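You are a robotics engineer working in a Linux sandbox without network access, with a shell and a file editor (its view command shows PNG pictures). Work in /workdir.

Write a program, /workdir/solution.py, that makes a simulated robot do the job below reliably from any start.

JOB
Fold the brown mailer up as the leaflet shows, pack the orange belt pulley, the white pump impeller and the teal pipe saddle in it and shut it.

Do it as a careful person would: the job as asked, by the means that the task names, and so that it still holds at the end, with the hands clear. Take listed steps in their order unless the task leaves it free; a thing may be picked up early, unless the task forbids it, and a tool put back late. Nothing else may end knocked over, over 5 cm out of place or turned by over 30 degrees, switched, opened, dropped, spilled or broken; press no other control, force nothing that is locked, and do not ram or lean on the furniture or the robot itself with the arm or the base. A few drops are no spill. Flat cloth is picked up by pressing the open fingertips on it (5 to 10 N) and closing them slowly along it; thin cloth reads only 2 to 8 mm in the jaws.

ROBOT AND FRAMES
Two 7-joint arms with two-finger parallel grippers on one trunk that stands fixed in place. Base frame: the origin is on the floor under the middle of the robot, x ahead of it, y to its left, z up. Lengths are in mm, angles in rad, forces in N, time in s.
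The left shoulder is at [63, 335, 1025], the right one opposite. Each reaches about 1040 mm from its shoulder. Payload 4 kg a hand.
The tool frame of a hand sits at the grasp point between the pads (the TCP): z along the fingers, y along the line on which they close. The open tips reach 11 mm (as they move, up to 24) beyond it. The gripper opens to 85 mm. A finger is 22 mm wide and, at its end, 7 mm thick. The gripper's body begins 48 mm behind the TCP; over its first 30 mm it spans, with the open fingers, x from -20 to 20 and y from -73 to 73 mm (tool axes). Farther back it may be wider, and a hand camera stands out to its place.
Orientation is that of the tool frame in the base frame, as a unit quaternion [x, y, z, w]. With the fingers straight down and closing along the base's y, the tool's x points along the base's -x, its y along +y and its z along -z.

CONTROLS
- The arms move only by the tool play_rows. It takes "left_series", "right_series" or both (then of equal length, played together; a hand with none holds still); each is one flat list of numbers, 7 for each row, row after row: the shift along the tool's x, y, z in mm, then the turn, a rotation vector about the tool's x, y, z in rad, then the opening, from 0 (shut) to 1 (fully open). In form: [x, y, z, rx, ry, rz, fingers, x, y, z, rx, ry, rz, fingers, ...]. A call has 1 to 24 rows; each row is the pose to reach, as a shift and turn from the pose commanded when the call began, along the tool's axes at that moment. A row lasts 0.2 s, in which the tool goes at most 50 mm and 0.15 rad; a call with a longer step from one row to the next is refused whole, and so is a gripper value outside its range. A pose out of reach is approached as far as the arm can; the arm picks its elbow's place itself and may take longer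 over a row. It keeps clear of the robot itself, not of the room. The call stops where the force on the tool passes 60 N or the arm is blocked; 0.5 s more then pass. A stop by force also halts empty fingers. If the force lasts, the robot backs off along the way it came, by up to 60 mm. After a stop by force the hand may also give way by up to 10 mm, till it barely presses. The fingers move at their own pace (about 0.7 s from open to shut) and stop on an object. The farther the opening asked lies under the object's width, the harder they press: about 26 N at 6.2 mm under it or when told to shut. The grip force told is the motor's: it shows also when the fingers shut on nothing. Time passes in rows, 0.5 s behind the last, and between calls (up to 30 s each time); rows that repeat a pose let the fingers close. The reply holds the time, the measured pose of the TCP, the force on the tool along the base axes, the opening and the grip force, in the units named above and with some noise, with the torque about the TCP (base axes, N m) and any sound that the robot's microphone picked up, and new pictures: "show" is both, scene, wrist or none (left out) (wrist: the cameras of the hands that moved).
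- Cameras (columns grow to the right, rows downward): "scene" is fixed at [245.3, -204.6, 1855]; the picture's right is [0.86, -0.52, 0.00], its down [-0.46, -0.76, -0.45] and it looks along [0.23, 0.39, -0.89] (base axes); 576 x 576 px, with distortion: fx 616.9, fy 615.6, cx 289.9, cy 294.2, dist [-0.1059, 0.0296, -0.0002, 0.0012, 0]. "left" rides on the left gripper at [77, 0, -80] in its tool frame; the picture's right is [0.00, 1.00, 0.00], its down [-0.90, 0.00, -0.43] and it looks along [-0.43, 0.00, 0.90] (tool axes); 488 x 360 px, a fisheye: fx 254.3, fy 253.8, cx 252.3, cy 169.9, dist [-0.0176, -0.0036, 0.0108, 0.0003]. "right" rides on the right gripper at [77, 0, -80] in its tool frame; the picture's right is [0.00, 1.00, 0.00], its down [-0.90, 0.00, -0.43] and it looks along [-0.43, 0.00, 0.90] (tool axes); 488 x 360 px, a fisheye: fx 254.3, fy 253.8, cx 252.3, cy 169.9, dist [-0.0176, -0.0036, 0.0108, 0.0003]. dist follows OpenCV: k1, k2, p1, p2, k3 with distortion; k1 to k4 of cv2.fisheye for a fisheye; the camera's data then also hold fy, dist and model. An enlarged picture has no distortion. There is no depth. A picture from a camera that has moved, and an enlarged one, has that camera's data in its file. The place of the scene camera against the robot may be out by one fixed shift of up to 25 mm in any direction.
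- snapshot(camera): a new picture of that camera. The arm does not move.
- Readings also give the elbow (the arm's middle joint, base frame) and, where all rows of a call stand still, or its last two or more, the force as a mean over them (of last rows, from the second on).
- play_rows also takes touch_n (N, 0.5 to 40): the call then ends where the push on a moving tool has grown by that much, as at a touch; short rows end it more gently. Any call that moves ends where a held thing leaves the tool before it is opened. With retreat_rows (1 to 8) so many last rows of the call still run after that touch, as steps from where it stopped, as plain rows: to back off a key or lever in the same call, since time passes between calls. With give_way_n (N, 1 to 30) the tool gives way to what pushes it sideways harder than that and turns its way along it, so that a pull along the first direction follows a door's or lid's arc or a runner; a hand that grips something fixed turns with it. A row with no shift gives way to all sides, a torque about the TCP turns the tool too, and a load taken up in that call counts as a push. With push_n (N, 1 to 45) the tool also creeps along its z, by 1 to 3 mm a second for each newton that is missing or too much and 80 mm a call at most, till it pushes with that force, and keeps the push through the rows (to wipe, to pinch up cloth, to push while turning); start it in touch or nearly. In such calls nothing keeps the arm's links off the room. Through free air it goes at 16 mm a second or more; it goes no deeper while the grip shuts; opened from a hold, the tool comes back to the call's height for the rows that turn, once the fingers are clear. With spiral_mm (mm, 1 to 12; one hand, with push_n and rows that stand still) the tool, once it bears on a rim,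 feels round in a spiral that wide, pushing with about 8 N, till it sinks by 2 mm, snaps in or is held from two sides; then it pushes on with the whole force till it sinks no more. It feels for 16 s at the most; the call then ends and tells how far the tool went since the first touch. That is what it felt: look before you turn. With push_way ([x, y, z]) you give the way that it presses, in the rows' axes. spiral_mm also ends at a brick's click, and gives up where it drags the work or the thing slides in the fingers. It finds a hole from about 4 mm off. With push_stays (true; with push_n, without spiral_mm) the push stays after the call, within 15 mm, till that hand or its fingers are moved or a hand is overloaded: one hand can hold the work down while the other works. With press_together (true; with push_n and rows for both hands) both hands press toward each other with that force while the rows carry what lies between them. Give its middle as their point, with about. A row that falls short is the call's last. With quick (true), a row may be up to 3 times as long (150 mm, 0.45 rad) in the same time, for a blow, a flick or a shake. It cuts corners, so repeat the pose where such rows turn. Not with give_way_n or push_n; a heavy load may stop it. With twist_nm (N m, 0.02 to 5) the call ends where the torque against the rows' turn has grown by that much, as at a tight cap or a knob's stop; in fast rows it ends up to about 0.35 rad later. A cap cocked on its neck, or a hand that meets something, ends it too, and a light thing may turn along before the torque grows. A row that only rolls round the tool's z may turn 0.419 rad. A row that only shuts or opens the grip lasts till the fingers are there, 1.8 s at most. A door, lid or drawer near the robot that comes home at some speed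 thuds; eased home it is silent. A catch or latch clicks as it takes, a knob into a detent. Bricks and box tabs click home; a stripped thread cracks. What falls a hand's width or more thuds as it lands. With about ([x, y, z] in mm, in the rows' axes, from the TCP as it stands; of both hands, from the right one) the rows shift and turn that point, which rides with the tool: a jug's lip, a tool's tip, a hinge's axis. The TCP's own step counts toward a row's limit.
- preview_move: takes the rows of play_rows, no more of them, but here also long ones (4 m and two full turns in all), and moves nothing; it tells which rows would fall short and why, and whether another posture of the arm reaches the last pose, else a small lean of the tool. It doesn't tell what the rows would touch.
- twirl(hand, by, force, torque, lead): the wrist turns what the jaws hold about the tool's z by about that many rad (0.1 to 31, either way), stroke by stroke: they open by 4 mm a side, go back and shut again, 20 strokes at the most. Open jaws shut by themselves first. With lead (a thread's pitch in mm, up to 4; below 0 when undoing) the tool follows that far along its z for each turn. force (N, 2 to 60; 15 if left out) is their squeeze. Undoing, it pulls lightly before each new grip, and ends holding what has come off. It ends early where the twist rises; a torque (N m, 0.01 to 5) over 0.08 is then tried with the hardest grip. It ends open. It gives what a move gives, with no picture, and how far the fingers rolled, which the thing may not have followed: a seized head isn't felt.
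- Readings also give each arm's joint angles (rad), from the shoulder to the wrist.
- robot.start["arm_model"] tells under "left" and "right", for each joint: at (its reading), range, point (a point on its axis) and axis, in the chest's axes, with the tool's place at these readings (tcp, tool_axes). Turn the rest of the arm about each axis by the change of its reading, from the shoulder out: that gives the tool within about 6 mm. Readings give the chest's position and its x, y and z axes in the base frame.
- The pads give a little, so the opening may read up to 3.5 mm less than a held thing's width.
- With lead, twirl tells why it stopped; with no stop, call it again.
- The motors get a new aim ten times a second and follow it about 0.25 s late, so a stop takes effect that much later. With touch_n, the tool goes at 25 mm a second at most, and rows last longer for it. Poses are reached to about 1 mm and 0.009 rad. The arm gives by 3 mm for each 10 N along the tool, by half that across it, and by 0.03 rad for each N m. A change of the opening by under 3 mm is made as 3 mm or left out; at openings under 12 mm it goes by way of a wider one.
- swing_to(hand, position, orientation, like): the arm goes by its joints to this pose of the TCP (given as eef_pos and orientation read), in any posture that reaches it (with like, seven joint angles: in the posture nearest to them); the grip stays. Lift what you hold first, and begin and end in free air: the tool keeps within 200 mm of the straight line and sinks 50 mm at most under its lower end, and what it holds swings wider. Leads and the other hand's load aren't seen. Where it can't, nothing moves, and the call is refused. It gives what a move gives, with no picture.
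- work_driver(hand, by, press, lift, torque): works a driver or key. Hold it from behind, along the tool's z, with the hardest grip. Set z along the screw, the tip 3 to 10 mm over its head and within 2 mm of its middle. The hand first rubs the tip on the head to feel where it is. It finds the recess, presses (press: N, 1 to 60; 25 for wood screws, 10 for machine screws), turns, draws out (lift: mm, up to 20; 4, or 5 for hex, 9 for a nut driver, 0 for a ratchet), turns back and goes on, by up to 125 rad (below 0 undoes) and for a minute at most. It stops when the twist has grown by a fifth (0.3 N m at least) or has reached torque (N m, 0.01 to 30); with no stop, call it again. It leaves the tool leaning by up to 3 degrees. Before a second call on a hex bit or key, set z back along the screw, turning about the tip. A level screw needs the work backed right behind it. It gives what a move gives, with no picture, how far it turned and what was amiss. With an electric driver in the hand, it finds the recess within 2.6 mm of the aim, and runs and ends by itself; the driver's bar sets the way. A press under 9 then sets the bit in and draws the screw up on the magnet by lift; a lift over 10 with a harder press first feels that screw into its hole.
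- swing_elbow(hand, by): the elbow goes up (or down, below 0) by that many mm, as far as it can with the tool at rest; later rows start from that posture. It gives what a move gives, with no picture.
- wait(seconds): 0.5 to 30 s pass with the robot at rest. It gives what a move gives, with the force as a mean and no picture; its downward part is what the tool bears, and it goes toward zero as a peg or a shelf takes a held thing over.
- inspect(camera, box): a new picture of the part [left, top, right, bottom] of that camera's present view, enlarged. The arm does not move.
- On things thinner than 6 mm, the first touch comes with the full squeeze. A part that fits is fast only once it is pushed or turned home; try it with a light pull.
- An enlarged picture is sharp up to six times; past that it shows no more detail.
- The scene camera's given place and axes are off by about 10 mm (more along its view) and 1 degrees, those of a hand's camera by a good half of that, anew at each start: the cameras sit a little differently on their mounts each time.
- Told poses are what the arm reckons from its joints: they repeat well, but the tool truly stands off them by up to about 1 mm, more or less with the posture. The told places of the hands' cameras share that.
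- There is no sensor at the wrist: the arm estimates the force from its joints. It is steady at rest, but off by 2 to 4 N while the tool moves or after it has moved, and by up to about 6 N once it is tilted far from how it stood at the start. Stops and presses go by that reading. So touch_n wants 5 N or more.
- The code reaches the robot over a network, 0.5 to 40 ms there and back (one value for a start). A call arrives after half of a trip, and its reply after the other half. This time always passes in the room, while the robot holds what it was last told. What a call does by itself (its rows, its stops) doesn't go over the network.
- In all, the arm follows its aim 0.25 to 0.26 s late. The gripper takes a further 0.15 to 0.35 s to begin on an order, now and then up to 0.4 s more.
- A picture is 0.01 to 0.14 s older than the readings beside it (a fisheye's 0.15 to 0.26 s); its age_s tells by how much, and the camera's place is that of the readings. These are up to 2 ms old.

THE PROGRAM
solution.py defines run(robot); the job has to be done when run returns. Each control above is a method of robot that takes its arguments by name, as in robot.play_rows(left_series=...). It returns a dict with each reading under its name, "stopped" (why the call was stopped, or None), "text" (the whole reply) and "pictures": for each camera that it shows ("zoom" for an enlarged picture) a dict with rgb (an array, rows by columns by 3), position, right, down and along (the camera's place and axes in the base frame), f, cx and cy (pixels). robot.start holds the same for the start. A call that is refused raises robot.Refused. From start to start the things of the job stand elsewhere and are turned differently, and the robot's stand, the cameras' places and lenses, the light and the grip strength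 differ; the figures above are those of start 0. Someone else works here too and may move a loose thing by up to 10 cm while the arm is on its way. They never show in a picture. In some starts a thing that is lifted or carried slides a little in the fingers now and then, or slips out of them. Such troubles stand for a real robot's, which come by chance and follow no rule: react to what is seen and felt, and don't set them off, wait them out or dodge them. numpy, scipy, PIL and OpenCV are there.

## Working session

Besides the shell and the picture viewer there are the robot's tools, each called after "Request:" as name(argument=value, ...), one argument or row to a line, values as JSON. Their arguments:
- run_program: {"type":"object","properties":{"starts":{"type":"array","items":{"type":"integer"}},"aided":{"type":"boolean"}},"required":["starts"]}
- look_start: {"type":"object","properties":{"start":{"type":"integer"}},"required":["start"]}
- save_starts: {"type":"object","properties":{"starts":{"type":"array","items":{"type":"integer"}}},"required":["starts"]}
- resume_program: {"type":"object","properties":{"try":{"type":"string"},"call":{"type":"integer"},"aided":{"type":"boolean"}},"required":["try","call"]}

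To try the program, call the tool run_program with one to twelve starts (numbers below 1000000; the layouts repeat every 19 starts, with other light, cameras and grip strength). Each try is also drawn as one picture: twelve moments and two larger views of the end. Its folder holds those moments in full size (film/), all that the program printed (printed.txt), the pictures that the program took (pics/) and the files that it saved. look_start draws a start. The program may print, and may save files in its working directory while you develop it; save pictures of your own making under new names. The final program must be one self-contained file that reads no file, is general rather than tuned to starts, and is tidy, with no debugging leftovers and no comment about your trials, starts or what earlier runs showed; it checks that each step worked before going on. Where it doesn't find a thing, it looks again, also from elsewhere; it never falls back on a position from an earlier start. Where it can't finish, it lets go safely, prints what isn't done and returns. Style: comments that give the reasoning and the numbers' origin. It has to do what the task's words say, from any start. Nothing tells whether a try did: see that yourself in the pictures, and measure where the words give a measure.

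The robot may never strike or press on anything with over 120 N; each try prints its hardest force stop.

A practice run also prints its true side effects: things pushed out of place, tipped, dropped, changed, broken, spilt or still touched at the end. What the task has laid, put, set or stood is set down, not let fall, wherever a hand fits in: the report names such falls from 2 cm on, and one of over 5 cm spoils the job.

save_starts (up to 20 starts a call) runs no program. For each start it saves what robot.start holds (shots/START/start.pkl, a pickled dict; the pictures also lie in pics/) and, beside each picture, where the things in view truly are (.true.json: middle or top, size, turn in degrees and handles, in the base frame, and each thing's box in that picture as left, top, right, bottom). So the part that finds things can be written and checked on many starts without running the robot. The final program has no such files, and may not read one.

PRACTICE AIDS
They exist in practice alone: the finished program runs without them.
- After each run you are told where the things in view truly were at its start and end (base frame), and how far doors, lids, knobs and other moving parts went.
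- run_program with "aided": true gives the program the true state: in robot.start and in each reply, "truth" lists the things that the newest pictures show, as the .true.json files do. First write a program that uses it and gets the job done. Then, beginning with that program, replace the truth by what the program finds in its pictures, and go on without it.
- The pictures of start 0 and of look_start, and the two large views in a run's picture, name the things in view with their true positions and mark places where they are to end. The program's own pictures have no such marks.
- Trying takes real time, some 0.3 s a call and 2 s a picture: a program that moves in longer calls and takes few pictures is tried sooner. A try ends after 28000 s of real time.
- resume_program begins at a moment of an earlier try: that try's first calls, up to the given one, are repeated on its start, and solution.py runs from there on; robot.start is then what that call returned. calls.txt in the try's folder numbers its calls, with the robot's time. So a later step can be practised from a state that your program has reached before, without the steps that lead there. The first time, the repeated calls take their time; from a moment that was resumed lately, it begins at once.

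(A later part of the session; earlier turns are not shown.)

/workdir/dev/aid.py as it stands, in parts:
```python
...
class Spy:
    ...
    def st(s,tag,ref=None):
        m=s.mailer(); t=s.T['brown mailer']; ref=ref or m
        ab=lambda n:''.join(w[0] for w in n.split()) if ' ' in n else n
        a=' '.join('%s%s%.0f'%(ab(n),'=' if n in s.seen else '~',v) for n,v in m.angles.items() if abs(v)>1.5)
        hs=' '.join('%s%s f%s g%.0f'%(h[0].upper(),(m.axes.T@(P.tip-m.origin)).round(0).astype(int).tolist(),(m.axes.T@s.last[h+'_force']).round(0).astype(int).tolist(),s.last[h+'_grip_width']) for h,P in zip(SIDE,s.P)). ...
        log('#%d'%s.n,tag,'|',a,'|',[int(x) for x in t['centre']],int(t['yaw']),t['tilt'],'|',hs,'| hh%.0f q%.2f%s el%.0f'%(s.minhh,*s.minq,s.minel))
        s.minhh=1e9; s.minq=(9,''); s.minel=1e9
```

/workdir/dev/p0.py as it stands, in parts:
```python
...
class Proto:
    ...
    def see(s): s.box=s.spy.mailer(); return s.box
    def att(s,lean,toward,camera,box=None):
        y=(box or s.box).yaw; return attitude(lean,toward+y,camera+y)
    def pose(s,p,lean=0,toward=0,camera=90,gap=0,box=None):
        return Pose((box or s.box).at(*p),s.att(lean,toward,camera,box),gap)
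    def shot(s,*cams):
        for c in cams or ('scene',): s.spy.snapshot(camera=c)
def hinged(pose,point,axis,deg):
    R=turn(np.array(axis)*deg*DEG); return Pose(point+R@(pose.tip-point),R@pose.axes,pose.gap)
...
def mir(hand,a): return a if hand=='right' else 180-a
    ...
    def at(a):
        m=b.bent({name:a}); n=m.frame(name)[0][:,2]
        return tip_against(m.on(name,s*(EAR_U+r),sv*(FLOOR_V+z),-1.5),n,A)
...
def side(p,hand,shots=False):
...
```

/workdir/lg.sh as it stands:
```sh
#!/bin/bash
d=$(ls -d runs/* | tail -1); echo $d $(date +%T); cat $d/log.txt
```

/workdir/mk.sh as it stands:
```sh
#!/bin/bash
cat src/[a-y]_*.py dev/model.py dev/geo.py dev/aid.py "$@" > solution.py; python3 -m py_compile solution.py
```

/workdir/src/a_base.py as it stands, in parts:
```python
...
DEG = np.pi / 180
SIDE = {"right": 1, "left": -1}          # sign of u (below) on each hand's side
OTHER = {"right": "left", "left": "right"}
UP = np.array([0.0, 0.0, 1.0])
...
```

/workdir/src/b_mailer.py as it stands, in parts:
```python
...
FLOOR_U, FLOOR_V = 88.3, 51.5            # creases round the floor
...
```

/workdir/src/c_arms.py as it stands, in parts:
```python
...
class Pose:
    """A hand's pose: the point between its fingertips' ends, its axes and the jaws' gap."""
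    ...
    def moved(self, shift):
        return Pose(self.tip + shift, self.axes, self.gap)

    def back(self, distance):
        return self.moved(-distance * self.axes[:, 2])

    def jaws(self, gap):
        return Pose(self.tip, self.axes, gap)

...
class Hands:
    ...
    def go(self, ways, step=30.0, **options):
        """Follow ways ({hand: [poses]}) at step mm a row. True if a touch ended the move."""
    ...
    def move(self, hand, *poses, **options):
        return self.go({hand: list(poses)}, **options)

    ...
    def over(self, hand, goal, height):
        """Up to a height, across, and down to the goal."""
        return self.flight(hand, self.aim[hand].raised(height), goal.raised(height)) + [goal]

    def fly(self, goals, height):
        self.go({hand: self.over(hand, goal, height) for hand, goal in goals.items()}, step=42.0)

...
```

```bash
cd /workdir; cat dev/p0.py dev/aid.py dev/geo.py dev/model.py; for f in e5 e7 e10 e11; do echo "#### $f"; cat dev/$f.py; done
```

```text
# ---- dev: prototype helpers
class Proto:
    def __init__(s,robot,n0=0,gaps=None):
        s.spy=Spy(robot,n0); s.h=Hands(s.spy); s.st=s.spy.st
        for k,g in (gaps or {}).items(): s.h.take_reading(k,g)
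        if 'brown mailer' not in s.spy.T: s.spy.snapshot(camera='scene')
        s.see()
    def see(s): s.box=s.spy.mailer(); return s.box
    def att(s,lean,toward,camera,box=None):
        y=(box or s.box).yaw; return attitude(lean,toward+y,camera+y)
    def pose(s,p,lean=0,toward=0,camera=90,gap=0,box=None):
        return Pose((box or s.box).at(*p),s.att(lean,toward,camera,box),gap)
    def shot(s,*cams):
        for c in cams or ('scene',): s.spy.snapshot(camera=c)
def hinged(pose,point,axis,deg):
    R=turn(np.array(axis)*deg*DEG); return Pose(point+R@(pose.tip-point),R@pose.axes,pose.gap)
def wall_axes(box,a,side):
    """fingers along a front wall standing at a degrees, leaning sideways in its plane; camera to the left"""
    d=box.axes@np.array([0,-np.cos(a*DEG),np.sin(a*DEG)]); u=box.axes[:,0]
    z=-(d*np.cos(side*DEG)+u*np.sin(side*DEG)); x=-(u*np.cos(side*DEG)-d*np.sin(side*DEG))
    return np.array([x,np.cross(z,x),z]).T
def tip_against(point,normal,axes,gap=0):
    """closed fingertip whose foremost corner/edge along normal lies at point"""
    off=sum(axes[:,i]*np.clip(4*(axes[:,i]@normal),-1,1)*w for i,w in ((0,FINGER_X),(1,FINGER_Y)))
    reach=abs(axes[:,0]@normal)*FINGER_X+abs(axes[:,1]@normal)*FINGER_Y
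    return Pose(point-off-normal*(reach-off@normal),axes,gap)
def mir(hand,a): return a if hand=='right' else 180-a
def hold_chain(p,hand,gap=85):
    s=SIDE[hand]; hold=p.pose((s*175,18,3),camera=90,gap=gap)
    p.h.fly({hand:hold.back(15)},930); p.h.move(hand,hold.back(-8),step=5); p.st('hold')
def ear(p,hand,wall,top=150,w=4,z=14,r=38):
    h=p.h; s=SIDE[hand]; b=p.see(); name=f'{hand} {wall} ear'; sv=1 if wall=='back' else -1
    A=p.att(55,mir(hand,0),90)
    def at(a):
        m=b.bent({name:a}); n=m.frame(name)[0][:,2]
        return tip_against(m.on(name,s*(EAR_U+r),sv*(FLOOR_V+z),-1.5),n,A)
    out=b.axes[:,0]*s
    s0=at(-20); h.fly({hand:s0.moved(out*45+UP*15)},830)
    h.move(hand,s0,step=15)
    for a0,a1 in ((-20,45),(45,100),(100,top)):
        h.move(hand,*[at(a) for a in span(a0,a1,10)],step=10); p.st(name+' %d'%a1)
    h.wait(w)
    h.move(hand,*[at(a) for a in span(top,65,10)],at(65).moved(out*50+UP*15),step=10); p.st('rel')
def side(p,hand,shots=False):
    h=p.h; s=SIDE[hand]; o=OTHER[hand]; b=p.see()
    grip=p.pose((-s*45,-FLOOR_V,38),18,mir(o,0),mir(o,0),gap=64)
    h.fly({o:grip.back(50)},860); h.move(o,grip,step=15); h.move(o,*[grip.jaws(g) for g in (50,40,30,20,10,0,0,0)]); p.st('pinched')
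    grip=grip.jaws(0)
    def P(u,z,lean,gap):
        A=p.att(lean,mir(hand,0),-90); m=b.axes@np.array([-s*np.cos(lean*DEG),0,np.sin(lean*DEG)])
        return Pose(b.at(s*u,0,z)+m*gap/2,A,gap)
    h.go({o:[grip.moved(UP*55)],hand:h.over(hand,P(262,12,55,0),850)},step=40); p.st('lifted')
    h.move(hand,P(212,12,55,0),step=15); p.st('under')
    h.go({o:[grip.moved(UP*20),grip.moved(-UP*1)],hand:[P(205,25,55,0),P(190,35,55,0)]},step=8); p.st('down')
    h.move(hand,P(165,42,55,0),P(140,44,55,0),P(124,40,55,0),step=8); p.st('raised')
    h.move(hand,*[P(124-g*0.3,40,55,g) for g in (10,20,30,40,50,60,64,64)],step=8); p.st('opened')
    h.move(hand,P(91,45,55,64),step=6); p.st('up')
    if shots: p.shot()
    h.move(hand,P(91,42,25,60),step=6); p.st('25')
    h.move(hand,P(91,38,0,52),step=6); p.st('0')
    if shots: p.shot(hand)
    h.move(hand,P(91,30,0,48),*[P(90.5,30,0,g) for g in (42,36,30,30)],step=6); p.st('g30')
    h.move(hand,*[P(90,z,0,g) for g,z in ((26,32),(22,33),(18,34),(18,34))],step=6); p.st('g18')
    h.move(hand,*[P(90,35,0,g) for g in (14,14,14)],step=6); p.st('g14')
    q=P(90,35,0,10).jaws(0); h.move(hand,q,q,q,q); p.st('shut')
    if shots: p.shot(hand)
    h.move(hand,q.jaws(30),q.jaws(30),q.jaws(30),q.jaws(30).back(60)); p.st('open')
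    h.move(o,grip.jaws(30),grip.jaws(30),grip.jaws(30),grip.jaws(30).back(60)); p.st('free')

# ---- dev: truth and logging
import pickle
np.set_printoptions(precision=1, suppress=True, linewidth=200)
LOG=open('log.txt','w')
def log(*a): print(*a,file=LOG,flush=True)
def short_name(n):
    n=n.replace('brown mailer ','')
    return {'front wall':'front','back wall':'back','tuck flap':'tuck'}.get(n,n.replace('lid wing','wing').replace('outer wall','outer').replace('wall top','top').replace('inner wall','inner'))
class Spy:
    def __init__(s,robot,n0=0):
        s.r=robot; s.Refused=robot.Refused; s.start=dict(robot.start); s.T={}; s.seen=set(); s.n=n0; s.last=robot.start; s.minhh=1e9; s.minq=(9,''); s.minel=1e9
        if 'arm_model' not in s.start: s.start.update(MODEL)
        s.note(s.start)
    def note(s,r):
        if r.get('truth'): s.seen=set()
        for t in r.get('truth') or []: s.T[short_name(t['name'])]=t; s.seen.add(short_name(t['name']))
        if 'left_eef_pos' in r:
            s.last=r; P=[]
            for h in SIDE:
                ax=Rotation.from_quat(r[h+'_orientation']).as_matrix(); g=min(85,r[h+'_grip_width'])
                P.append(Pose(r[h+'_eef_pos']+ax[:,2]*finger_reach(g),ax,g))
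                q=np.array(r[h+'_joint angles']); lim=np.array(MODEL['arm_model'][h]['range'])
                mg=np.minimum(q-lim[:,0],lim[:,1]-q); s.minq=min(s.minq,(mg.min(),h[0]+str(mg.argmin()+1))); s.minel=min(s.minel,r[h+'_elbow'][2])
            s.P=P; s.minhh=min(s.minhh,hh_dist(*P))
            ex=[x for x in r['text'].split('\n') if not x.startswith(('clock','left_','right_','chest','left joints','right joints')) and 'as much as was asked' not in x]
            if ex: log('   #%d'%s.n,' '.join(ex)[:230])
        return r
    def __getattr__(s,name):
        def f(**k):
            s.n+=1
            return s.note(getattr(s.r,name)(**k))
        return f
    def mailer(s):
        T=s.T; m=T['brown mailer']; A={n:T[n]['now'] for n in CREASES if n in T}
        return Mailer([m['centre'][0],m['centre'][1],740.],m['yaw'],A)
    def st(s,tag,ref=None):
        m=s.mailer(); t=s.T['brown mailer']; ref=ref or m
        ab=lambda n:''.join(w[0] for w in n.split()) if ' ' in n else n
        a=' '.join('%s%s%.0f'%(ab(n),'=' if n in s.seen else '~',v) for n,v in m.angles.items() if abs(v)>1.5)
        hs=' '.join('%s%s f%s g%.0f'%(h[0].upper(),(m.axes.T@(P.tip-m.origin)).round(0).astype(int).tolist(),(m.axes.T@s.last[h+'_force']).round(0).astype(int).tolist(),s.last[h+'_grip_width']) for h,P in zip(SIDE,s.P)).replace(', ',',')
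        log('#%d'%s.n,tag,'|',a,'|',[int(x) for x in t['centre']],int(t['yaw']),t['tilt'],'|',hs,'| hh%.0f q%.2f%s el%.0f'%(s.minhh,*s.minq,s.minel))
        s.minhh=1e9; s.minq=(9,''); s.minel=1e9

# ---- dev: collision model
def hand_spheres(P):
    w=P.gap; t=finger_reach(w); S=[]
    def seg(a,b,r,n):
        for k in np.linspace(0,1,n): S.append((*(np.array(a,float)*(1-k)+np.array(b,float)*k),r))
    a=np.arctan2(37,44)-np.arcsin((w/2-5.5)/57.5)
    dy,dz=30.6+31.5*np.cos(a)+4.1*np.sin(a),-83.5+31.5*np.sin(a)-4.1*np.cos(a)
    for s in (1,-1):
        for x in (-7.7,0,7.7): seg((x,s*(w/2+3.3),t-3.3),(x,s*(w/2+3.3),t-37),3.3,8)
        for x in (-7,7):
            seg((x,s*(w/2+7.5),t-44.5),(x,s*(w/2+25.5),t-51),6.5,4)
            seg((x,s*(w/2+25.5),t-51),(x,s*dy,dz),7,7)
        for x in (-13.5,13.5): seg((x,s*(w/2+7.5),t-44.5),(x,s*13.2,-77.5),6,8)
        seg((0,s*dy,dz),(0,s*30,-84),10,4)
        seg((0,s*15,-63),(0,s*24,-85),16,3)
    seg((0,0,-108),(0,0,-140),38,3); seg((0,0,-170),(0,0,-310),44,6)
    seg((83,0,-92),(83,0,-92),21,1); seg((65,0,-105),(40,0,-115),12,3)
    seg((55,-28,-165),(55,28,-165),23,4); seg((-45,0,-125),(-45,0,-125),20,1)
    S=np.array(S); return S[:,:3]@P.axes.T+P.tcp,S[:,3],S[:,2]>t-38
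def hh_dist(A,B):
    a,ra,_=hand_spheres(A); b,rb,_=hand_spheres(B)
    return (np.linalg.norm(a[:,None]-b[None],axis=2)-ra[:,None]-rb[None]).min()
def hm_dist(P,m,skip=(),table=True):
    """least clearance of hand to panels; pads are ignored for panels in skip"""
    c,r,pad=hand_spheres(P); out={}
    for n in PANELS:
        R,t=m.frame(n); l=(c-t)@R; poly=np.array(PANELS[n][3],np.float32)
        d2=np.array([max(0,-cv2.pointPolygonTest(poly,(float(x),float(y)),True)) for x,y in l[:,:2]])
        d=np.hypot(d2,np.maximum(0,np.abs(l[:,2])-1.5))-r
        if n in skip: d=d[~pad]
        out[n]=d.min()
    out['table']=(c[:,2]-r-m.origin[2])[~pad].min()
    return out
def worst(d,n=2): return ' '.join('%s %.0f'%(k,v) for k,v in sorted(d.items(),key=lambda x:x[1])[:n])
def draw(m,poses,size=420,az=-60,el=25,scale=1.0,centre=(0,20,90)):
    view=m.axes@np.array([np.cos(el*DEG)*np.cos(az*DEG),np.cos(el*DEG)*np.sin(az*DEG),np.sin(el*DEG)])
    ex=unit(np.cross(UP,view)); ey=np.cross(view,ex); c0=m.at(*centre)
    pr=lambda P:np.stack([(P-c0)@ex*scale+size/2,size/2-(P-c0)@ey*scale],-1)
    im=np.full((size,size,3),235,np.uint8); zb=np.full((size,size),-1e9); yy,xx=np.mgrid[:size,:size]
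    X=(xx-size/2)/scale; Y=(size/2-yy)/scale
    for n in PANELS:
        o=m.outline(n); nn=m.frame(n)[0][:,2]; k=np.zeros((size,size),np.uint8); q=pr(o).round().astype(np.int32)
        cv2.fillPoly(k,[q],1); cv2.polylines(k,[q],True,2)
        den=nn@view; den=den if abs(den)>0.02 else 0.02
        z=np.clip(((o[0]-c0)@nn-X*(ex@nn)-Y*(ey@nn))/den,((o-c0)@view).min(),((o-c0)@view).max()); ok=(k>0)&(z>zb); zb[ok]=z[ok]
        im[ok]=np.array([110,160,210])*(0.6+0.4*abs(nn@unit([0.3,-0.4,0.8]))); im[ok&(k==2)]=(20,40,80)
    for P,col in zip(poses,((200,120,60),(60,160,60))):
        c,r,pad=hand_spheres(P)
        for ci,ri in zip(c,r):
            d=ri*ri-(X-(ci-c0)@ex)**2-(Y-(ci-c0)@ey)**2; z=np.sqrt(np.maximum(d,0)); ok=(d>0)&(z+(ci-c0)@view>zb)
            zb[ok]=(z+(ci-c0)@view)[ok]; im[ok]=np.array(col)*(0.5+0.5*z[ok]/ri)[:,None]
    return im
MODEL={'arm_model': {'left': {'at': [-0.19565, 0.44436, -0.65939, 1.5029, 0.27768, 1.28945, 2.64784], 'range': [[-3.05433, 3.05433], [-2.19911, 2.19911], [-3.05433, 3.05433], [0.03491, 2.53073], [-3.05433, 3.05433], [-2.04204, 2.04204], [-3.05433, 3.05433]], 'point': [[60.0, 330.0, -128.4], [59.0, 335.3, 0.0], [146.4, 359.1, 189.9], [232.7, 371.1, 381.6], [406.5, 270.5, 325.3], [496.0, 222.1, 295.9], [495.9, 222.0, 128.5]], 'axis': [[0.0, 0.0, -1.0], [-0.1944, 0.9809, 0.0], [0.4217, 0.0836, 0.9029], [0.3888, 0.8829, -0.2634], [0.8458, -0.4554, -0.2778], [0.4741, 0.8805, -0.0001], [-0.0001, 0.0, -1.0]], 'slides': [False, False, False, False, False, False, False], 'tcp': [495.9, 222.0, -13.6], 'tool_axes': [[-1.0, 0.0002, 0.0001], [0.0002, 1.0, 0.0], [-0.0001, 0.0, -1.0]]}, 'right': {'at': [-0.08063, 0.525, -0.68626, 1.37061, 0.33179, 1.35944, 2.53265], 'range': [[-3.05433, 3.05433], [-2.19911, 2.19911], [-3.05433, 3.05433],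 [0.03491, 2.53073], [-3.05433, 3.05433], [-2.04204, 2.04204], [-3.05433, 3.05433]], 'point': [[60.0, -330.0, -128.4], [59.6, -335.4, 0.0], [164.2, -350.2, 182.1], [266.2, -353.5, 366.1], [430.5, -232.0, 324.8], [515.5, -172.7, 302.8], [515.8, -172.6, 135.3]], 'axis': [[0.0, 0.0, 1.0], [0.0806, 0.9967, 0.0], [-0.4996, 0.0404, -0.8653], [-0.4842, 0.8153, 0.3176], [-0.8033, -0.558, 0.2079], [-0.5707, 0.8212, -0.0011], [-0.0022, -0.0002, 1.0]], 'slides': [False, False, False, False, False, False, False], 'tcp': [516.1, -172.5, -6.7], 'tool_axes': [[-1.0, 0.0015, -0.0022], [0.0015, 1.0, 0.0002], [0.0022, 0.0002, -1.0]]}}, 'chest axes': [[1.0, 0.0, 0.0], [0.0, 1.0, 0.0], [0.0, 0.0, 1.0]], 'chest position': [0.0, -0.1, 1024.8]}
#### e5
def run(robot):
    p=Proto(robot); h=p.h; EDGE=316
    for hand,s in SIDE.items(): h.swing(hand,Pose([420,-s*250+100,1000],attitude(0,0,s*60),0))
    p.see()
    cage=lambda u,z,box=None:{hand:p.pose((s*u,124.5,z),camera=90,box=box) for hand,s in SIDE.items()}
    h.fly(cage(138,15),860)
    h.go({k:[v,cage(123.5,-1.5)[k]] for k,v in cage(138,-1.5).items()},step=5); p.st('caged')
    b0=p.box; goal=np.array([EDGE+120-24,160,740.])
    way=[cage(123.5,-1.5,Mailer(b0.origin+(goal-b0.origin)*k,b0.yaw+(-90-b0.yaw)*k)) for k in np.linspace(0,1,11)]
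    h.go({k:[w[k] for w in way] for k in SIDE},step=10); p.st('dragged'); p.see()
    h.go({k:[v,v.moved(UP*60)] for k,v in cage(130,0).items()},step=20)
    hold=p.pose((-30,0,3),camera=90)
    A=wall_axes(p.box,65,12); n=p.box.bent({'front':65}).frame('front')[0][:,2]; d=p.box.axes@np.array([0,-np.cos(65*DEG),np.sin(65*DEG)])
    def lift(a,deep,gap,off=0):
        e=p.box.bent({'front':a}).on('front',35,-120,-1.5)
        return Pose(e-d*deep+n*(gap/2-off),A,gap)
    h.fly({'right':lift(0,13,50,7).back(40),'left':hold.back(10)},830); p.st('ready')
    h.move('left',hold.back(-6),step=5)
    h.move('right',lift(0,13,50,7),lift(0,13,50,0),step=8); p.st('under'); p.shot('scene','right')
    for a0,a1 in ((0,20),(20,45),(45,65)):
        h.move('right',*[lift(a,np.interp(a,[0,65],[13,32]),np.interp(a,[0,65],[50,16])) for a in span(a0,a1,6)],step=8); p.st('lift%d'%a1)
    h.move('right',lift(65,32,0,-1.5),step=3); h.move('right',*[h.aim['right']]*3); p.st('pinch'); p.shot('scene','right')
    h.move('left',h.aim['left'].back(90)); p.st('off')
#### e7
def run(robot):
    p=Proto(robot,21,{'right':0,'left':0}); h=p.h
    b0=p.box; grip=h.aim['right']; f0=b0.angles['front']
    b=Mailer([360,160,740],-90,b0.angles)
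    R=b.axes@b0.axes.T; grip=Pose(b.origin+R@(grip.tip-b0.origin),R@grip.axes,0)
    hold=p.pose((-35,240,6),25,170,90,box=b)
    h.fly({'left':hold.back(15)},830)
    h.move('right',grip,step=12); p.st('carried')
    h.move('left',hold.moved(-UP*9),step=5); p.st('hold')
    ax=-b.axes[:,0]
    def walk(phi,psi): return hinged(hinged(grip,b.at(0,-FLOOR_V,1.5),ax,psi-phi-f0),b.at(0,FLOOR_V,1.5),ax,phi)
    for a0,a1 in ((0,15),(15,30),(30,60),(60,90),(90,120),(120,139)):
        h.move('right',*[walk(a,f0+0.38*a) for a in span(a0,a1,6)],step=10); p.st('walk%d'%a1)
    p.shot('scene')
    h.wait(15); p.st('w15')
    h.move('right',*[walk(a,f0+0.38*139) for a in span(139,84,6)],step=10); p.st('back84')
    h.move('left',h.aim['left'].back(30),h.aim['left'].back(30).moved([0,200,100])); p.st('off')
    h.move('right',*[walk(a,np.interp(a,[0,84],[85,f0+0.38*139])) for a in span(84,0,6)],step=10); p.st('down')
    h.move('right',h.aim['right'].moved([80,0,0]),step=12); p.st('carried')
    h.move('right',*[hinged(h.aim['right'],b.at(0,-FLOOR_V+80,1.5),ax,a) for a in (-10,-20,-30,-40)],step=12); p.st('relax')
    h.move('right',h.aim['right'].jaws(30),h.aim['right'].jaws(30),h.aim['right'].jaws(30).back(60)); p.st('free')
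    p.shot('scene')
#### e10
def run(robot):
    p=Proto(robot,40,{'right':30,'left':0}); h=p.h
    hold_chain(p,'left'); b=p.see()
    A=p.att(42,-65,180)
    def at(a):
        m=b.bent({'front':a}); return tip_against(m.on('front',-30,-FLOOR_V-52,-1.5),m.frame('front')[0][:,2],A)
    a0=b.angles['front']-12
    h.fly({'right':at(a0).moved(b.axes@[0,-25,0])},830); p.st('pre')
    for a0,a1 in ((a0,90),(90,120),(120,143)):
        h.move('right',*[at(a) for a in span(a0,a1,8)],step=10); p.st('front%d'%a1)
    h.wait(4)
    h.move('right',*[at(a) for a in span(143,65,8)],at(65).back(40),step=10); p.st('rel'); p.shot()
    for wall in ('front','back'): ear(p,'right',wall)
    p.shot()
    h.move('left',h.aim['left'].back(60))
    hold_chain(p,'right')
    for wall in ('front','back'): ear(p,'left',wall)
    h.move('right',h.aim['right'].back(60)); p.st('end'); p.shot()
#### e11
def run(robot):
    p=Proto(robot,82,{'right':85,'left':0}); h=p.h
    log(h.now['right_joint angles'] if 'right_joint angles' in h.now else '')
    side(p,'right',True)
    p.shot()
```

View /workdir/start0/pics/000_scene.png

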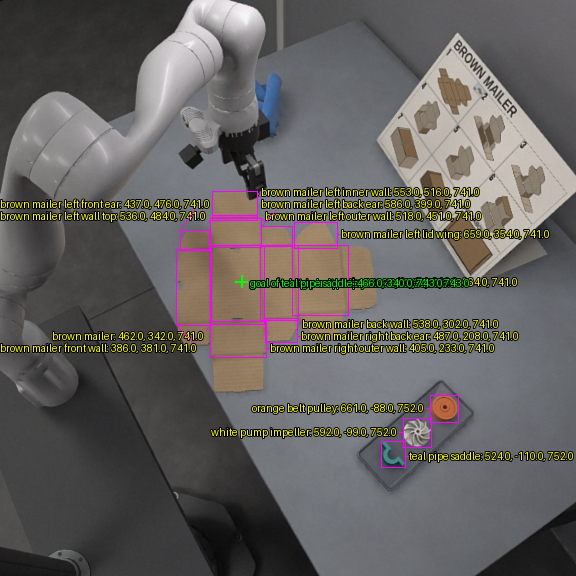

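```bash
cd /workdir; cat runs/023_start15/log.txt | tail -12; ./lg.sh; ls runs/024_start15 runs/024_start15/pics; cat cat.py; cat dev/kin.py dev/cam.py dev/load.py
```

```text
#61 right back ear 150 | front~73 back=68 rfe=85 rbe=151 | [445, 157, 742] -90 0 | R[53,28,21] f[0,-3,0] g0 L[-174,22,2] f[3,-1,13] g86 | hh151 q0.53 el1142
#63 rel | front~73 back~68 rfe=85 rbe=87 | [445, 157, 742] -90 0 | R[157,37,36] f[-1,0,-3] g0 L[-174,22,2] f[3,-1,13] g86 | hh152 q0.53 el1141
#67 hold | front~73 back~68 rfe=85 rbe=87 | [445, 157, 742] -90 0 | R[175,19,3] f[0,-8,18] g86 L[-174,19,55] f[1,0,-2] g85 | hh201 q0.13 el1165
#70 left front ear 45 | front=75 back~68 rfe=85 rbe=87 lfe=40 | [446, 157, 742] -91 0 | R[174,21,3] f[0,-8,17] g86 L[-116,-44,17] f[-1,-1,-1] g0 | hh221 q0.14 el1165
#71 left front ear 100 | front=76 back~68 rfe=85 rbe=87 lfe=99 | [446, 157, 742] -91 0 | R[174,21,3] f[-1,-8,17] g86 L[-83,-14,21] f[-2,1,0] g0 | hh184 q0.14 el1165
#72 left front ear 150 | front=70 back=68 rfe=85 rbe=87 lfe=149 | [446, 157, 742] -91 0 | R[174,21,3] f[0,-8,17] g86 L[-53,-26,20] f[0,2,0] g0 | hh156 q0.14 el1165
#74 rel | front~70 back~68 rfe=85 rbe=87 lfe=86 | [446, 157, 742] -91 0 | R[174,21,3] f[-1,-8,17] g86 L[-156,-38,34] f[1,1,0] g0 | hh156 q0.14 el1165
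#77 left back ear 45 | front~70 back~68 rfe=85 rbe=87 lfe=86 lbe=37 | [446, 157, 743] -90 1 | R[175,18,3] f[0,-4,15] g86 L[-116,47,19] f[0,2,-1] g0 | hh216 q0.14 el1164
#78 left back ear 100 | front~70 back~68 rfe=85 rbe=87 lfe=86 lbe=97 | [446, 157, 742] -90 0 | R[175,18,3] f[0,-4,15] g86 L[-84,16,23] f[-1,2,1] g0 | hh183 q0.15 el1165
#79 left back ear 150 | front~70 back=69 rfe=85 rbe=87 lfe=86 lbe=151 | [446, 157, 742] -90 0 | R[175,18,3] f[0,-4,15] g86 L[-53,28,21] f[-1,2,-1] g0 | hh153 q0.15 el1165
#81 rel | front~70 back~69 rfe=85 rbe=87 lfe=86 lbe=87 | [446, 157, 742] -90 0 | R[175,18,3] f[0,-4,15] g86 L[-156,39,37] f[2,2,-1] g0 | hh153 q0.15 el1165
#82 end | front~70 back~69 rfe=85 rbe=87 lfe~86 lbe=87 | [446, 157, 741] -91 0 | R[175,21,55] f[1,-2,1] g85 L[-156,37,36] f[2,3,-2] g0 | hh262 q0.11 el1194
runs/024_start15 02:44:55
[1.321, 1.141, 1.337, 1.625, 1.998, -1.337, -2.943]
#85 pinched | front=90 back=69 rfe=85 rbe=87 lfe=86 lbe=87 | [447, 158, 741] -91 0 | R[176,20,54] f[1,-3,2] g85 L[-43,-52,39] f[0,2,2] g3 | hh143 q0.11r7 el1194
#87 lifted | front=59 back=69 rfe=85 rbe~87 lfe=86 lbe=87 | [439, 159, 769] -91 31 | R[264,7,12] f[0,1,-2] g0 L[-43,-44,93] f[0,1,-2] g3 | hh258 q0.39l4 el1219
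#88 under | front=72 back=68 rfe=85 rbe=87 ro=10 rt=4 ri=4 lfe=86 lbe=87 | [441, 173, 773] -94 21 | R[231,20,12] f[4,3,-4] g0 L[-29,-49,93] f[-4,-1,-2] g4 | hh267 q0.39l4 el1226
#89 down | front=90 back=68 rfe=85 rbe=87 rt=12 ri=28 lfe=86 lbe=87 | [447, 177, 742] -90 0 | R[216,-2,38] f[10,-1,4] g0 L[-30,-51,39] f[-10,0,2] g3 | hh236 q0.33l4 el1254
#90 raised | front=90 back=68 rfe=85 rbe=87 ro=9 rt=12 ri=113 lfe=86 lbe=87 | [448, 173, 742] -90 0 | R[141,-4,40] f[2,-1,0] g0 L[-31,-52,39] f[-2,0,-2] g3 | hh163 q0.33l4 el1258
#91 opened | front=90 back=69 rfe=85 rbe=87 ro=2 rt=8 ri=134 lfe=86 lbe=87 | [447, 172, 742] -91 0 | R[101,0,66] f[1,-1,-3] g64 L[-30,-52,39] f[0,-1,0] g3 | hh111 q0.33l4 el1279
#92 up | front=90 back=69 rfe=85 rbe=87 ro=2 rt=8 ri=138 lfe=86 lbe=87 | [447, 172, 742] -91 0 | R[88,-1,71] f[-1,-1,-1] g64 L[-30,-52,39] f[1,0,2] g3 | hh99 q0.33l4 el1283
#94 25 | front=90 back=69 rfe=85 rbe=87 rt=7 ri=139 lfe=86 lbe=87 | [447, 172, 741] -91 0 | R[79,-1,55] f[1,0,0] g62 L[-30,-52,39] f[0,0,-1] g3 | hh79 q0.33l4 el1309
#95 0 | front=90 back=69 rfe=85 rbe=87 rt=7 ri=141 lfe=86 lbe=87 | [447, 172, 742] -91 0 | R[81,-1,38] f[1,-4,4] g53 L[-30,-52,39] f[0,0,0] g3 | hh46 q0.33l4 el1242
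#97 g30 | front=90 back=69 rfe=85 rbe=87 rt~7 ri=149 lfe=86 lbe=87 | [447, 172, 742] -91 0 | R[90,-1,30] f[-2,-3,1] g30 L[-30,-52,39] f[1,1,0] g3 | hh55 q0.33l4 el1245
#98 g18 | front=90 back=69 rfe=84 rbe=87 rt~7 ri=146 lfe=86 lbe=87 | [447, 172, 742] -91 0 | R[96,0,34] f[2,-2,2] g18 L[-30,-52,39] f[1,1,0] g3 | hh62 q0.33l4 el1250
#99 g14 | front=90 back=69 rfe=78 rbe=87 rt~7 ri=145 lfe=86 lbe=87 | [447, 172, 742] -91 0 | R[98,-1,35] f[0,-2,0] g14 L[-30,-52,39] f[1,2,1] g3 | hh64 q0.33l4 el1251
#100 shut | front=90 back=69 rfe=74 rbe=87 rt~7 ri=147 lfe=86 lbe=87 | [447, 171, 742] -91 0 | R[98,0,35] f[-2,-2,2] g4 L[-30,-52,39] f[1,1,1] g3 | hh64 q0.33l4 el1252
#102 open | front=90 back=69 rfe=74 rbe=87 rt~7 ri=86 lfe=86 lbe=87 | [447, 171, 742] -91 0 | R[99,-1,95] f[0,-3,1] g30 L[-30,-52,39] f[0,1,0] g3 | hh58 q0.33l4 el1276
#103 free | front=79 back=69 rfe=74 rbe=87 rt~7 ri=85 lfe=86 lbe=87 | [448, 172, 741] -91 0 | R[100,-2,95] f[0,-2,0] g30 L[-49,-52,96] f[1,1,-1] g30 | hh84 q0.39l4 el1276
runs/024_start15:
calls.txt
film
film.png
log.txt
pics
printed.txt
solution.py

runs/024_start15/pics:
127_scene.json
127_scene.png
130_right.json
130_right.png
135_right.json
135_right.png
139_scene.json
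139_scene.png
import sys,glob,cv2,numpy as np
# usage: cat.py run pattern cols size
run=sys.argv[1]
if run=='-': run=sorted(glob.glob('runs/*'))[-1]
elif not run.startswith('runs'): run=glob.glob('runs/%03d_*'%int(run))[0]
fs=sorted(sum([glob.glob(f'{run}/pics/{p}.png') for p in sys.argv[2].split(',')],[]))
cols=int(sys.argv[3]); w=int(sys.argv[4])
ims=[]
for f in fs:
    im=cv2.imread(f); im=(255*(im/255.)**0.75).astype(np.uint8); im=cv2.resize(im,(w,int(w*im.shape[0]/im.shape[1])),interpolation=cv2.INTER_AREA if w<im.shape[1] else cv2.INTER_CUBIC); cv2.putText(im,f.split('/')[-1][:-4],(5,15),0,0.5,(0,255,255),1); ims.append(im)
h=max(i.shape[0] for i in ims); ims=[cv2.copyMakeBorder(i,0,h-i.shape[0],0,0,0) for i in ims]
while len(ims)%cols: ims.append(ims[0]*0)
cv2.imwrite('pics/v.png',np.vstack([np.hstack(ims[i:i+cols]) for i in range(0,len(ims),cols)])); print(len(fs))
class Arm:
    def __init__(s, start, h):
        m=start['arm_model'][h]; C=np.array(start['chest axes']).T; c=np.array(start['chest position'])
        s.h=h; s.at=np.array(m['at']); s.lim=np.array(m['range'])
        s.pt=np.array(m['point'])@C.T+c; s.ax=np.array([unit(a) for a in np.array(m['axis'])@C.T])
        s.tcp=C@m['tcp']+c; A=C@np.array(m['tool_axes']).T; s.R=frame(A[:,2],A[:,0])
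        s.K=np.array([[[0,-a[2],a[1]],[a[2],0,-a[0]],[-a[1],a[0],0]] for a in s.ax]); s.K2=s.K@s.K
    def fk(s,q):
        d=np.asarray(q)-s.at; Rs=np.eye(3)+np.sin(d)[:,None,None]*s.K+(1-np.cos(d))[:,None,None]*s.K2
        R=np.eye(3); t=np.zeros(3); P=np.empty((7,3)); A=np.empty((7,3))
        for i in range(7):
            P[i]=R@s.pt[i]+t; A[i]=R@s.ax[i]; R=R@Rs[i]; t=P[i]-R@s.pt[i]
        return R@s.tcp+t, R@s.R, P, A
    def ik(s,p,R,q0,it=40,pref=None,gain=0.0):
        q=np.array(q0,float)
        for k in range(it):
            p1,R1,P,A=s.fk(q); e=np.r_[(p-p1)/300,rvec(R@R1.T)]
            if np.abs(e).max()<3e-4 and (pref is None or k>it//2): return q
            J=np.vstack([np.cross(A,p1-P).T/300,A.T]); Ji=J.T@np.linalg.inv(J@J.T+1e-3*np.eye(6))
            dq=Ji@e
            if pref is not None and k<it//2: dq+=(np.eye(7)-Ji@J)@(gain*(pref-q))
            q=q+dq*min(1,0.5/np.abs(dq).max())
        return None
    def margin(s,q): return min((q-s.lim[:,0]).min(),(s.lim[:,1]-q).min())
    def family(s,p,R,n=13):
        """postures with the elbow from inside over the top to outside"""
        out=[]; S=s.pt[1]; Wc=p-R[:,2]*309; az=np.arctan2(*(Wc-S)[1::-1])
        sg=1 if s.h=='left' else -1
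        q=np.array([-az*(-s.ax[0][2]),0.5,0,1.5,0,1.1,0]); q[0]=az*np.sign(s.ax[0][2])
        best=None
        for q7 in (0,2,-2):
            q[6]=q7; q1=s.ik(p,R,q)
            if q1 is not None and q1[3]>0 and q1[1]>0: best=q1; break
        if best is None: return []
        for d in (1,-1):
            q=best.copy(); nprev=None
            for k in range(n):
                if d==1 or k: out.append((q+np.pi)%(2*np.pi)-np.pi)
                p1,R1,P,A=s.fk(q); J=np.vstack([np.cross(A,p1-P).T/300,A.T]); nv=np.linalg.svd(J)[2][-1]
                nv=nv*(np.sign(nv@nprev) if nprev is not None else d*np.sign(nv[2])); nprev=nv
                q=s.ik(p,R,q+0.3*nv)
                if q is None: break
        return out
    def choose(s,p,R):
        F=s.family(p,R)
        if not F: return None
        def cost(q):
            P=s.fk(q)[2]
            return -P[3][2]/100+20*max(0,0.45-s.margin(q))
        return min(F,key=cost)
import numpy as np, cv2
def project(pic, P):
    P=np.asarray(P,float)-pic['position']
    x,y,z=P@pic['right'],P@pic['down'],P@pic['along']
    m=pic.get('model'); fx=pic['f']; fy=pic.get('fy',fx)
    if m=='fisheye':
        r=np.hypot(x,y)+1e-9; t=np.arctan2(r,z); k=pic['dist']; t2=t*t
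        s=t*(1+t2*(k[0]+t2*(k[1]+t2*(k[2]+t2*k[3]))))/r
        a,b=x*s,y*s
    else:
        a,b=x/z,y/z
        if m=='radial':
            k=pic['dist']; r2=a*a+b*b; s=1+r2*(k[0]+r2*(k[1]+r2*k[4]))
            a,b=a*s+2*k[2]*a*b+k[3]*(r2+2*a*a), b*s+k[2]*(r2+2*b*b)+2*k[3]*a*b
    return np.stack([a*fx+pic['cx'],b*fy+pic['cy']],-1)
def ortho(pic,O,ex,ey,xr,yr,s):
    xs=np.arange(xr[0],xr[1],1/s); ys=np.arange(yr[1],yr[0],-1/s)
    X,Y=np.meshgrid(xs,ys)
    uv=project(pic,O+X[...,None]*ex+Y[...,None]*ey).astype(np.float32)
    return cv2.remap(pic['rgb'],uv[...,0],uv[...,1],cv2.INTER_CUBIC)
def grid(im,xr,yr,s,st=10,lab=20):
    im=im.copy(); ov=im.copy()
    for x in range(int(np.ceil(xr[0]/st)*st),int(xr[1]),st):
        c=int((x-xr[0])*s); cv2.line(ov,(c,0),(c,im.shape[0]),(0,255,255),1)
    for y in range(int(np.ceil(yr[0]/st)*st),int(yr[1]),st):
        c=int((yr[1]-y)*s); cv2.line(ov,(0,c),(im.shape[1],c),(0,255,255),1)
    im=cv2.addWeighted(im,0.8,ov,0.2,0)
    for x in range(int(np.ceil(xr[0]/lab)*lab),int(xr[1]),lab):
        cv2.putText(im,str(x),(int((x-xr[0])*s),12),0,0.4,(255,255,0),1)
    for y in range(int(np.ceil(yr[0]/lab)*lab),int(yr[1]),lab):
        cv2.putText(im,str(y),(0,int((yr[1]-y)*s)),0,0.4,(255,255,0),1)
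    return im
import glob
for f in sorted(glob.glob('src/[a-y]_*.py'))+['dev/model.py','dev/geo.py']: exec(compile(open(f).read(),f,'exec'))
import pickle,json,time,sys
np.set_printoptions(precision=1, suppress=True, linewidth=200)
```

```bash
cd /workdir; python3 - <<'E'
s=open('dev/p0.py').read()
i=s.index('def side(')
s=s[:i]+'''def side(p,hand,shots=False):
    h=p.h; s=SIDE[hand]; o=OTHER[hand]; b=p.see()
    grip=p.pose((-s*45,-FLOOR_V,38),18,mir(o,0),mir(o,0),gap=64)
    h.fly({o:grip.back(50)},860); h.move(o,grip,step=15); h.move(o,*[grip.jaws(g) for g in (50,40,30,20,10,0,0,0)]); p.st('pinched')
    grip=grip.jaws(0)
    roll=lambda a:hinged(grip,b.at(-s*FLOOR_U,0,1.5),-s*b.axes[:,1],a)
    def P(u,z,lean,gap):
        A=p.att(lean,mir(hand,0),-90); m=b.axes@np.array([-s*np.cos(lean*DEG),0,np.sin(lean*DEG)])
        return Pose(b.at(s*u,0,z)+m*gap/2,A,gap)
    h.go({o:[roll(12)],hand:h.over(hand,P(262,12,55,0),850)},step=40); p.st('lifted')
    if shots: p.shot('scene',hand)
    h.move(hand,P(212,12,55,0),step=15); p.st('under')
    h.go({o:[roll(6),roll(0).moved(-UP*1)],hand:[P(205,25,55,0),P(190,35,55,0)]},step=8); p.st('down')
    h.move(hand,P(165,42,55,0),P(140,44,55,0),P(124,40,55,0),step=8); p.st('raised')
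    h.move(hand,*[P(124-g*0.3,40,55,g) for g in (10,20,30,40,50,60,64,64)],step=8); p.st('opened')
    h.move(hand,P(91,45,55,64),step=6); p.st('up')
    if shots: p.shot()
    h.move(hand,P(91,42,25,60),step=6); p.st('25')
    h.move(hand,P(91,38,0,52),step=6); p.st('0')
    if shots: p.shot(hand)
    h.move(hand,P(91,30,0,48),*[P(90.5,30,0,g) for g in (42,36,30,30)],step=6); p.st('g30')
    h.move(hand,*[P(90,z,0,g) for g,z in ((26,32),(22,33),(18,34),(18,34))],step=6); p.st('g18')
    h.move(hand,*[P(90,35,0,g) for g in (14,14,14)],step=6); p.st('g14')
    q=P(90,35,0,10).jaws(0); h.move(hand,q,q,q,q); p.st('shut')
    if shots: p.shot(hand)
    h.move(hand,q.jaws(30),q.jaws(30),q.jaws(30),q.jaws(30).back(60)); p.st('open')
    h.move(o,grip.jaws(30),grip.jaws(30),grip.jaws(30),grip.jaws(30).back(60)); p.st('free')
'''
open('dev/p0.py','w').write(s)
E
./mk.sh dev/p0.py dev/e11.py
```

```text
(no output)
```

Request:
resume_program(
  try="runs/023_start15",
  call=82,
  aided=true,
)

```text
start 15: the program crashed; ended at 232 s after 18 calls; force stops 0; side effects: parcel front is still touched; parcel right side is still touched; parcel right inner is still touched; picture: runs/025_start15/film.png
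truly, at the start (base frame, mm): brown mailer middle [479.0, 160.0, 741.0], turned -87.0 degrees; orange belt pulley middle [561.0, -141.0, 752.0], turned -89.0 degrees; brown mailer inside top [483.0, 160.0, 743.0], turned -87.0 degrees; white pump impeller middle [631.0, -139.0, 752.0], turned -89.0 degrees; teal pipe saddle middle [701.0, -137.0, 752.0], turned -89.0 degrees; brown mailer left outer wall middle [472.0, 282.0, 741.0], turned to -0.0 degrees (shut 90.0, open 0.0); brown mailer left back ear middle [556.0, 272.0, 741.0], turned to 0.0 degrees (shut 90.0, open 0.0); brown mailer back wall middle [564.0, 165.0, 741.0], turned to -0.0 degrees (shut 90.0, open 0.0); brown mailer left wall top middle [469.0, 320.0, 741.0], turned to -0.0 degrees (shut 90.0, open 0.0); brown mailer left front ear middle [389.0, 262.0, 741.0], turned to -0.0 degrees (shut 90.0, open 0.0); brown mailer front wall middle [394.0, 155.0, 741.0], turned to 0.0 degrees (shut 90.0, open 0.0); grey order tray middle [631.0, -139.0, 744.0], turned -89.0 degrees; brown mailer left inner wall middle [467.0, 356.0, 741.0], turned to -0.0 degrees (shut 90.0, open 0.0); brown mailer right inner wall middle [491.0, -36.0, 741.0], turned to -0.0 degrees (shut 90.0, open 0.0); brown mailer left lid wing middle [642.0, 272.0, 741.0], turned to 0.0 degrees (shut 90.0, open 0.0); brown mailer lid middle [648.0, 170.0, 741.0], turned to -0.0 degrees (shut 90.0, open 0.0)
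truly, at the end (base frame, mm): brown mailer middle [447.0, 158.0, 742.0], turned -91.0 degrees; orange belt pulley middle [561.0, -141.0, 752.0], turned -89.0 degrees; brown mailer inside top [451.0, 158.0, 743.0], turned -91.0 degrees; white pump impeller middle [631.0, -139.0, 752.0], turned -89.0 degrees; teal pipe saddle middle [701.0, -137.0, 752.0], turned -89.0 degrees; brown mailer right wall top middle [445.0, 72.0, 811.0], turned to 61.1 degrees (shut 90.0, open 0.0); brown mailer right inner wall middle [446.0, 82.0, 781.0], turned to 106.7 degrees (shut 90.0, open 0.0); brown mailer right outer wall middle [445.0, 69.0, 776.0], turned to 89.4 degrees (shut 90.0, open 0.0); brown mailer right front ear middle [417.0, 73.0, 774.0], turned to 89.4 degrees (shut 90.0, open 0.0); brown mailer right back ear middle [488.0, 72.0, 780.0], turned to 89.2 degrees (shut 90.0, open 0.0); brown mailer left front ear middle [420.0, 245.0, 774.0], turned to 85.8 degrees (shut 90.0, open 0.0); brown mailer front wall middle [395.0, 159.0, 775.0], turned to 89.9 degrees (shut 90.0, open 0.0); brown mailer left back ear middle [491.0, 243.0, 780.0], turned to 86.8 degrees (shut 90.0, open 0.0); brown mailer left outer wall middle [449.0, 280.0, 742.0], turned to 0.3 degrees (shut 90.0, open 0.0); brown mailer back wall middle [511.0, 157.0, 773.0], turned to 68.6 degrees (shut 90.0, open 0.0); brown mailer right lid wing middle [539.0, 54.0, 851.0], turned to 0.2 degrees (shut 90.0, open 0.0)
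truly, parts that move: brown mailer left outer wall turns from 90 (shut) to 0 (open) degrees: -0 at the start, -0 to 11.6 on the way, 0.3 at the end; brown mailer left back ear turns from 90 (shut) to 0 (open) degrees: 0 at the start, 0 to 87 on the way, 86.8 at the end; brown mailer back wall turns from 90 (shut) to 0 (open) degrees: -0 at the start, -0 to 69.3 on the way, 68.6 at the end; brown mailer left wall top turns from 90 (shut) to 0 (open) degrees: -0 at the start, -0 to 0.2 on the way, 0.2 at the end; brown mailer left front ear turns from 90 (shut) to 0 (open) degrees: -0 at the start, -0 to 86 on the way, 85.8 at the end; brown mailer front wall turns from 90 (shut) to 0 (open) degrees: 0 at the start, 0 to 90.2 on the way, 89.9 at the end; brown mailer left inner wall turns from 90 (shut) to 0 (open) degrees: -0 at the start, -0.2 to -0 on the way, -0.1 at the end; brown mailer right inner wall turns from 90 (shut) to 0 (open) degrees: -0 at the start, -0.1 to 113.2 on the way, 106.7 at the end
Traceback (most recent call last):
  File "solution.py", line 474, in run
    side(p,'right',True)
    ~~~~^^^^^^^^^^^^^^^^
  File "solution.py", line 465, in side
    h.move(hand,*[P(90,z,0,g) for g,z in ((26,32),(22,33),(18,34),(18,34))],step=6); p.st('g18')
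    ~~~~~~^^^^^^^^^^^^^^^^^^^^^^^^^^^^^^^^^^^^^^^^^^^^^^^^^^^^^^^^^^^^^^^^^^^^^^^^^
  File "solution.py", line 263, in move
    return self.go({hand: list(poses)}, **options)
           ~~~~~~~^^^^^^^^^^^^^^^^^^^^^^^^^^^^^^^^
  File "solution.py", line 259, in go
    raise Trouble(reply["stopped"] or [x for x in reply["text"].split("\n") if "out of reach" in x][0])
<run_path>.Trouble: stopped in row 4 (right hand): the held thing left the tool; the commanded pose is now the measured one
```

```bash
cd /workdir; ./lg.sh; python3 cat.py - '*' 3 420
```

```text
runs/025_start15 02:46:46
[1.321, 1.141, 1.337, 1.625, 1.998, -1.337, -2.943]
#85 pinched | front=90 back=69 rfe=85 rbe=87 lfe=86 lbe=87 | [447, 157, 742] -91 0 | R[175,20,54] f[0,-2,2] g85 L[-45,-52,39] f[1,2,-1] g3 | hh143 q0.11r7 el1194
#87 lifted | front=90 back=69 rfe=85 rbe~87 lfe=86 lbe=87 lo=12 | [447, 160, 759] -91 12 | R[265,-1,12] f[-1,0,-2] g0 L[-50,-52,47] f[0,3,1] g3 | hh281 q0.35l4 el1219
#90 under | front=90 back=69 rfe=85 rbe~87 lfe=86 lbe=87 lo=12 | [447, 160, 759] -91 12 | R[215,-1,12] f[-1,0,-2] g0 L[-50,-52,47] f[0,3,1] g3 | hh260 q0.35l4 el1226
#91 down | front=90 back=69 rfe=85 rbe=87 ro=19 rt=9 ri=8 lfe=86 lbe=87 | [447, 158, 742] -91 0 | R[191,-1,35] f[1,1,-3] g0 L[-44,-52,39] f[-2,0,8] g3 | hh226 q0.33l4 el1251
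#92 raised | front=90 back=69 rfe=87 rbe=87 ro=55 rt=9 ri=2 lfe=86 lbe=87 | [447, 159, 741] -91 0 | R[129,0,45] f[8,-1,6] g0 L[-44,-52,39] f[-3,0,4] g3 | hh165 q0.33l4 el1261
#93 opened | front=90 back=69 rfe=90 rbe=90 ro=90 rt=19 ri=8 lfe=86 lbe=87 | [448, 159, 742] -91 0 | R[89,-2,67] f[2,0,-3] g66 L[-43,-53,39] f[0,1,4] g3 | hh112 q0.33l4 el1281
#94 up | front=90 back=69 rfe=90 rbe=90 ro=90 rt=21 ri=8 lfe=86 lbe=87 | [448, 159, 742] -91 0 | R[76,-2,72] f[3,-1,-4] g67 L[-43,-53,39] f[-1,1,4] g3 | hh100 q0.33l4 el1283
#96 25 | front=90 back=69 rfe=90 rbe=90 ro=90 rt=65 ri=11 lfe=86 lbe=87 | [448, 159, 741] -91 0 | R[66,-2,58] f[1,-1,1] g65 L[-43,-53,39] f[-1,1,4] g3 | hh77 q0.33l4 el1309
#97 0 | front=90 back=69 rfe=90 rbe=90 ro=90 rt=68 ri=39 lfe=86 lbe=87 | [448, 159, 741] -91 0 | R[67,-2,41] f[1,-4,3] g58 L[-43,-53,39] f[0,1,4] g3 | hh48 q0.33l4 el1243
#99 g30 | front=90 back=69 rfe=90 rbe=90 ro=90 rt=66 ri=113 lfe=86 lbe=87 | [447, 158, 741] -91 0 | R[77,-1,33] f[2,-2,6] g35 L[-43,-52,39] f[1,1,5] g3 | hh55 q0.33l4 el1244
   #100 stopped in row 4 (right hand): the held thing left the tool; the commanded pose is now the measured one
4
```

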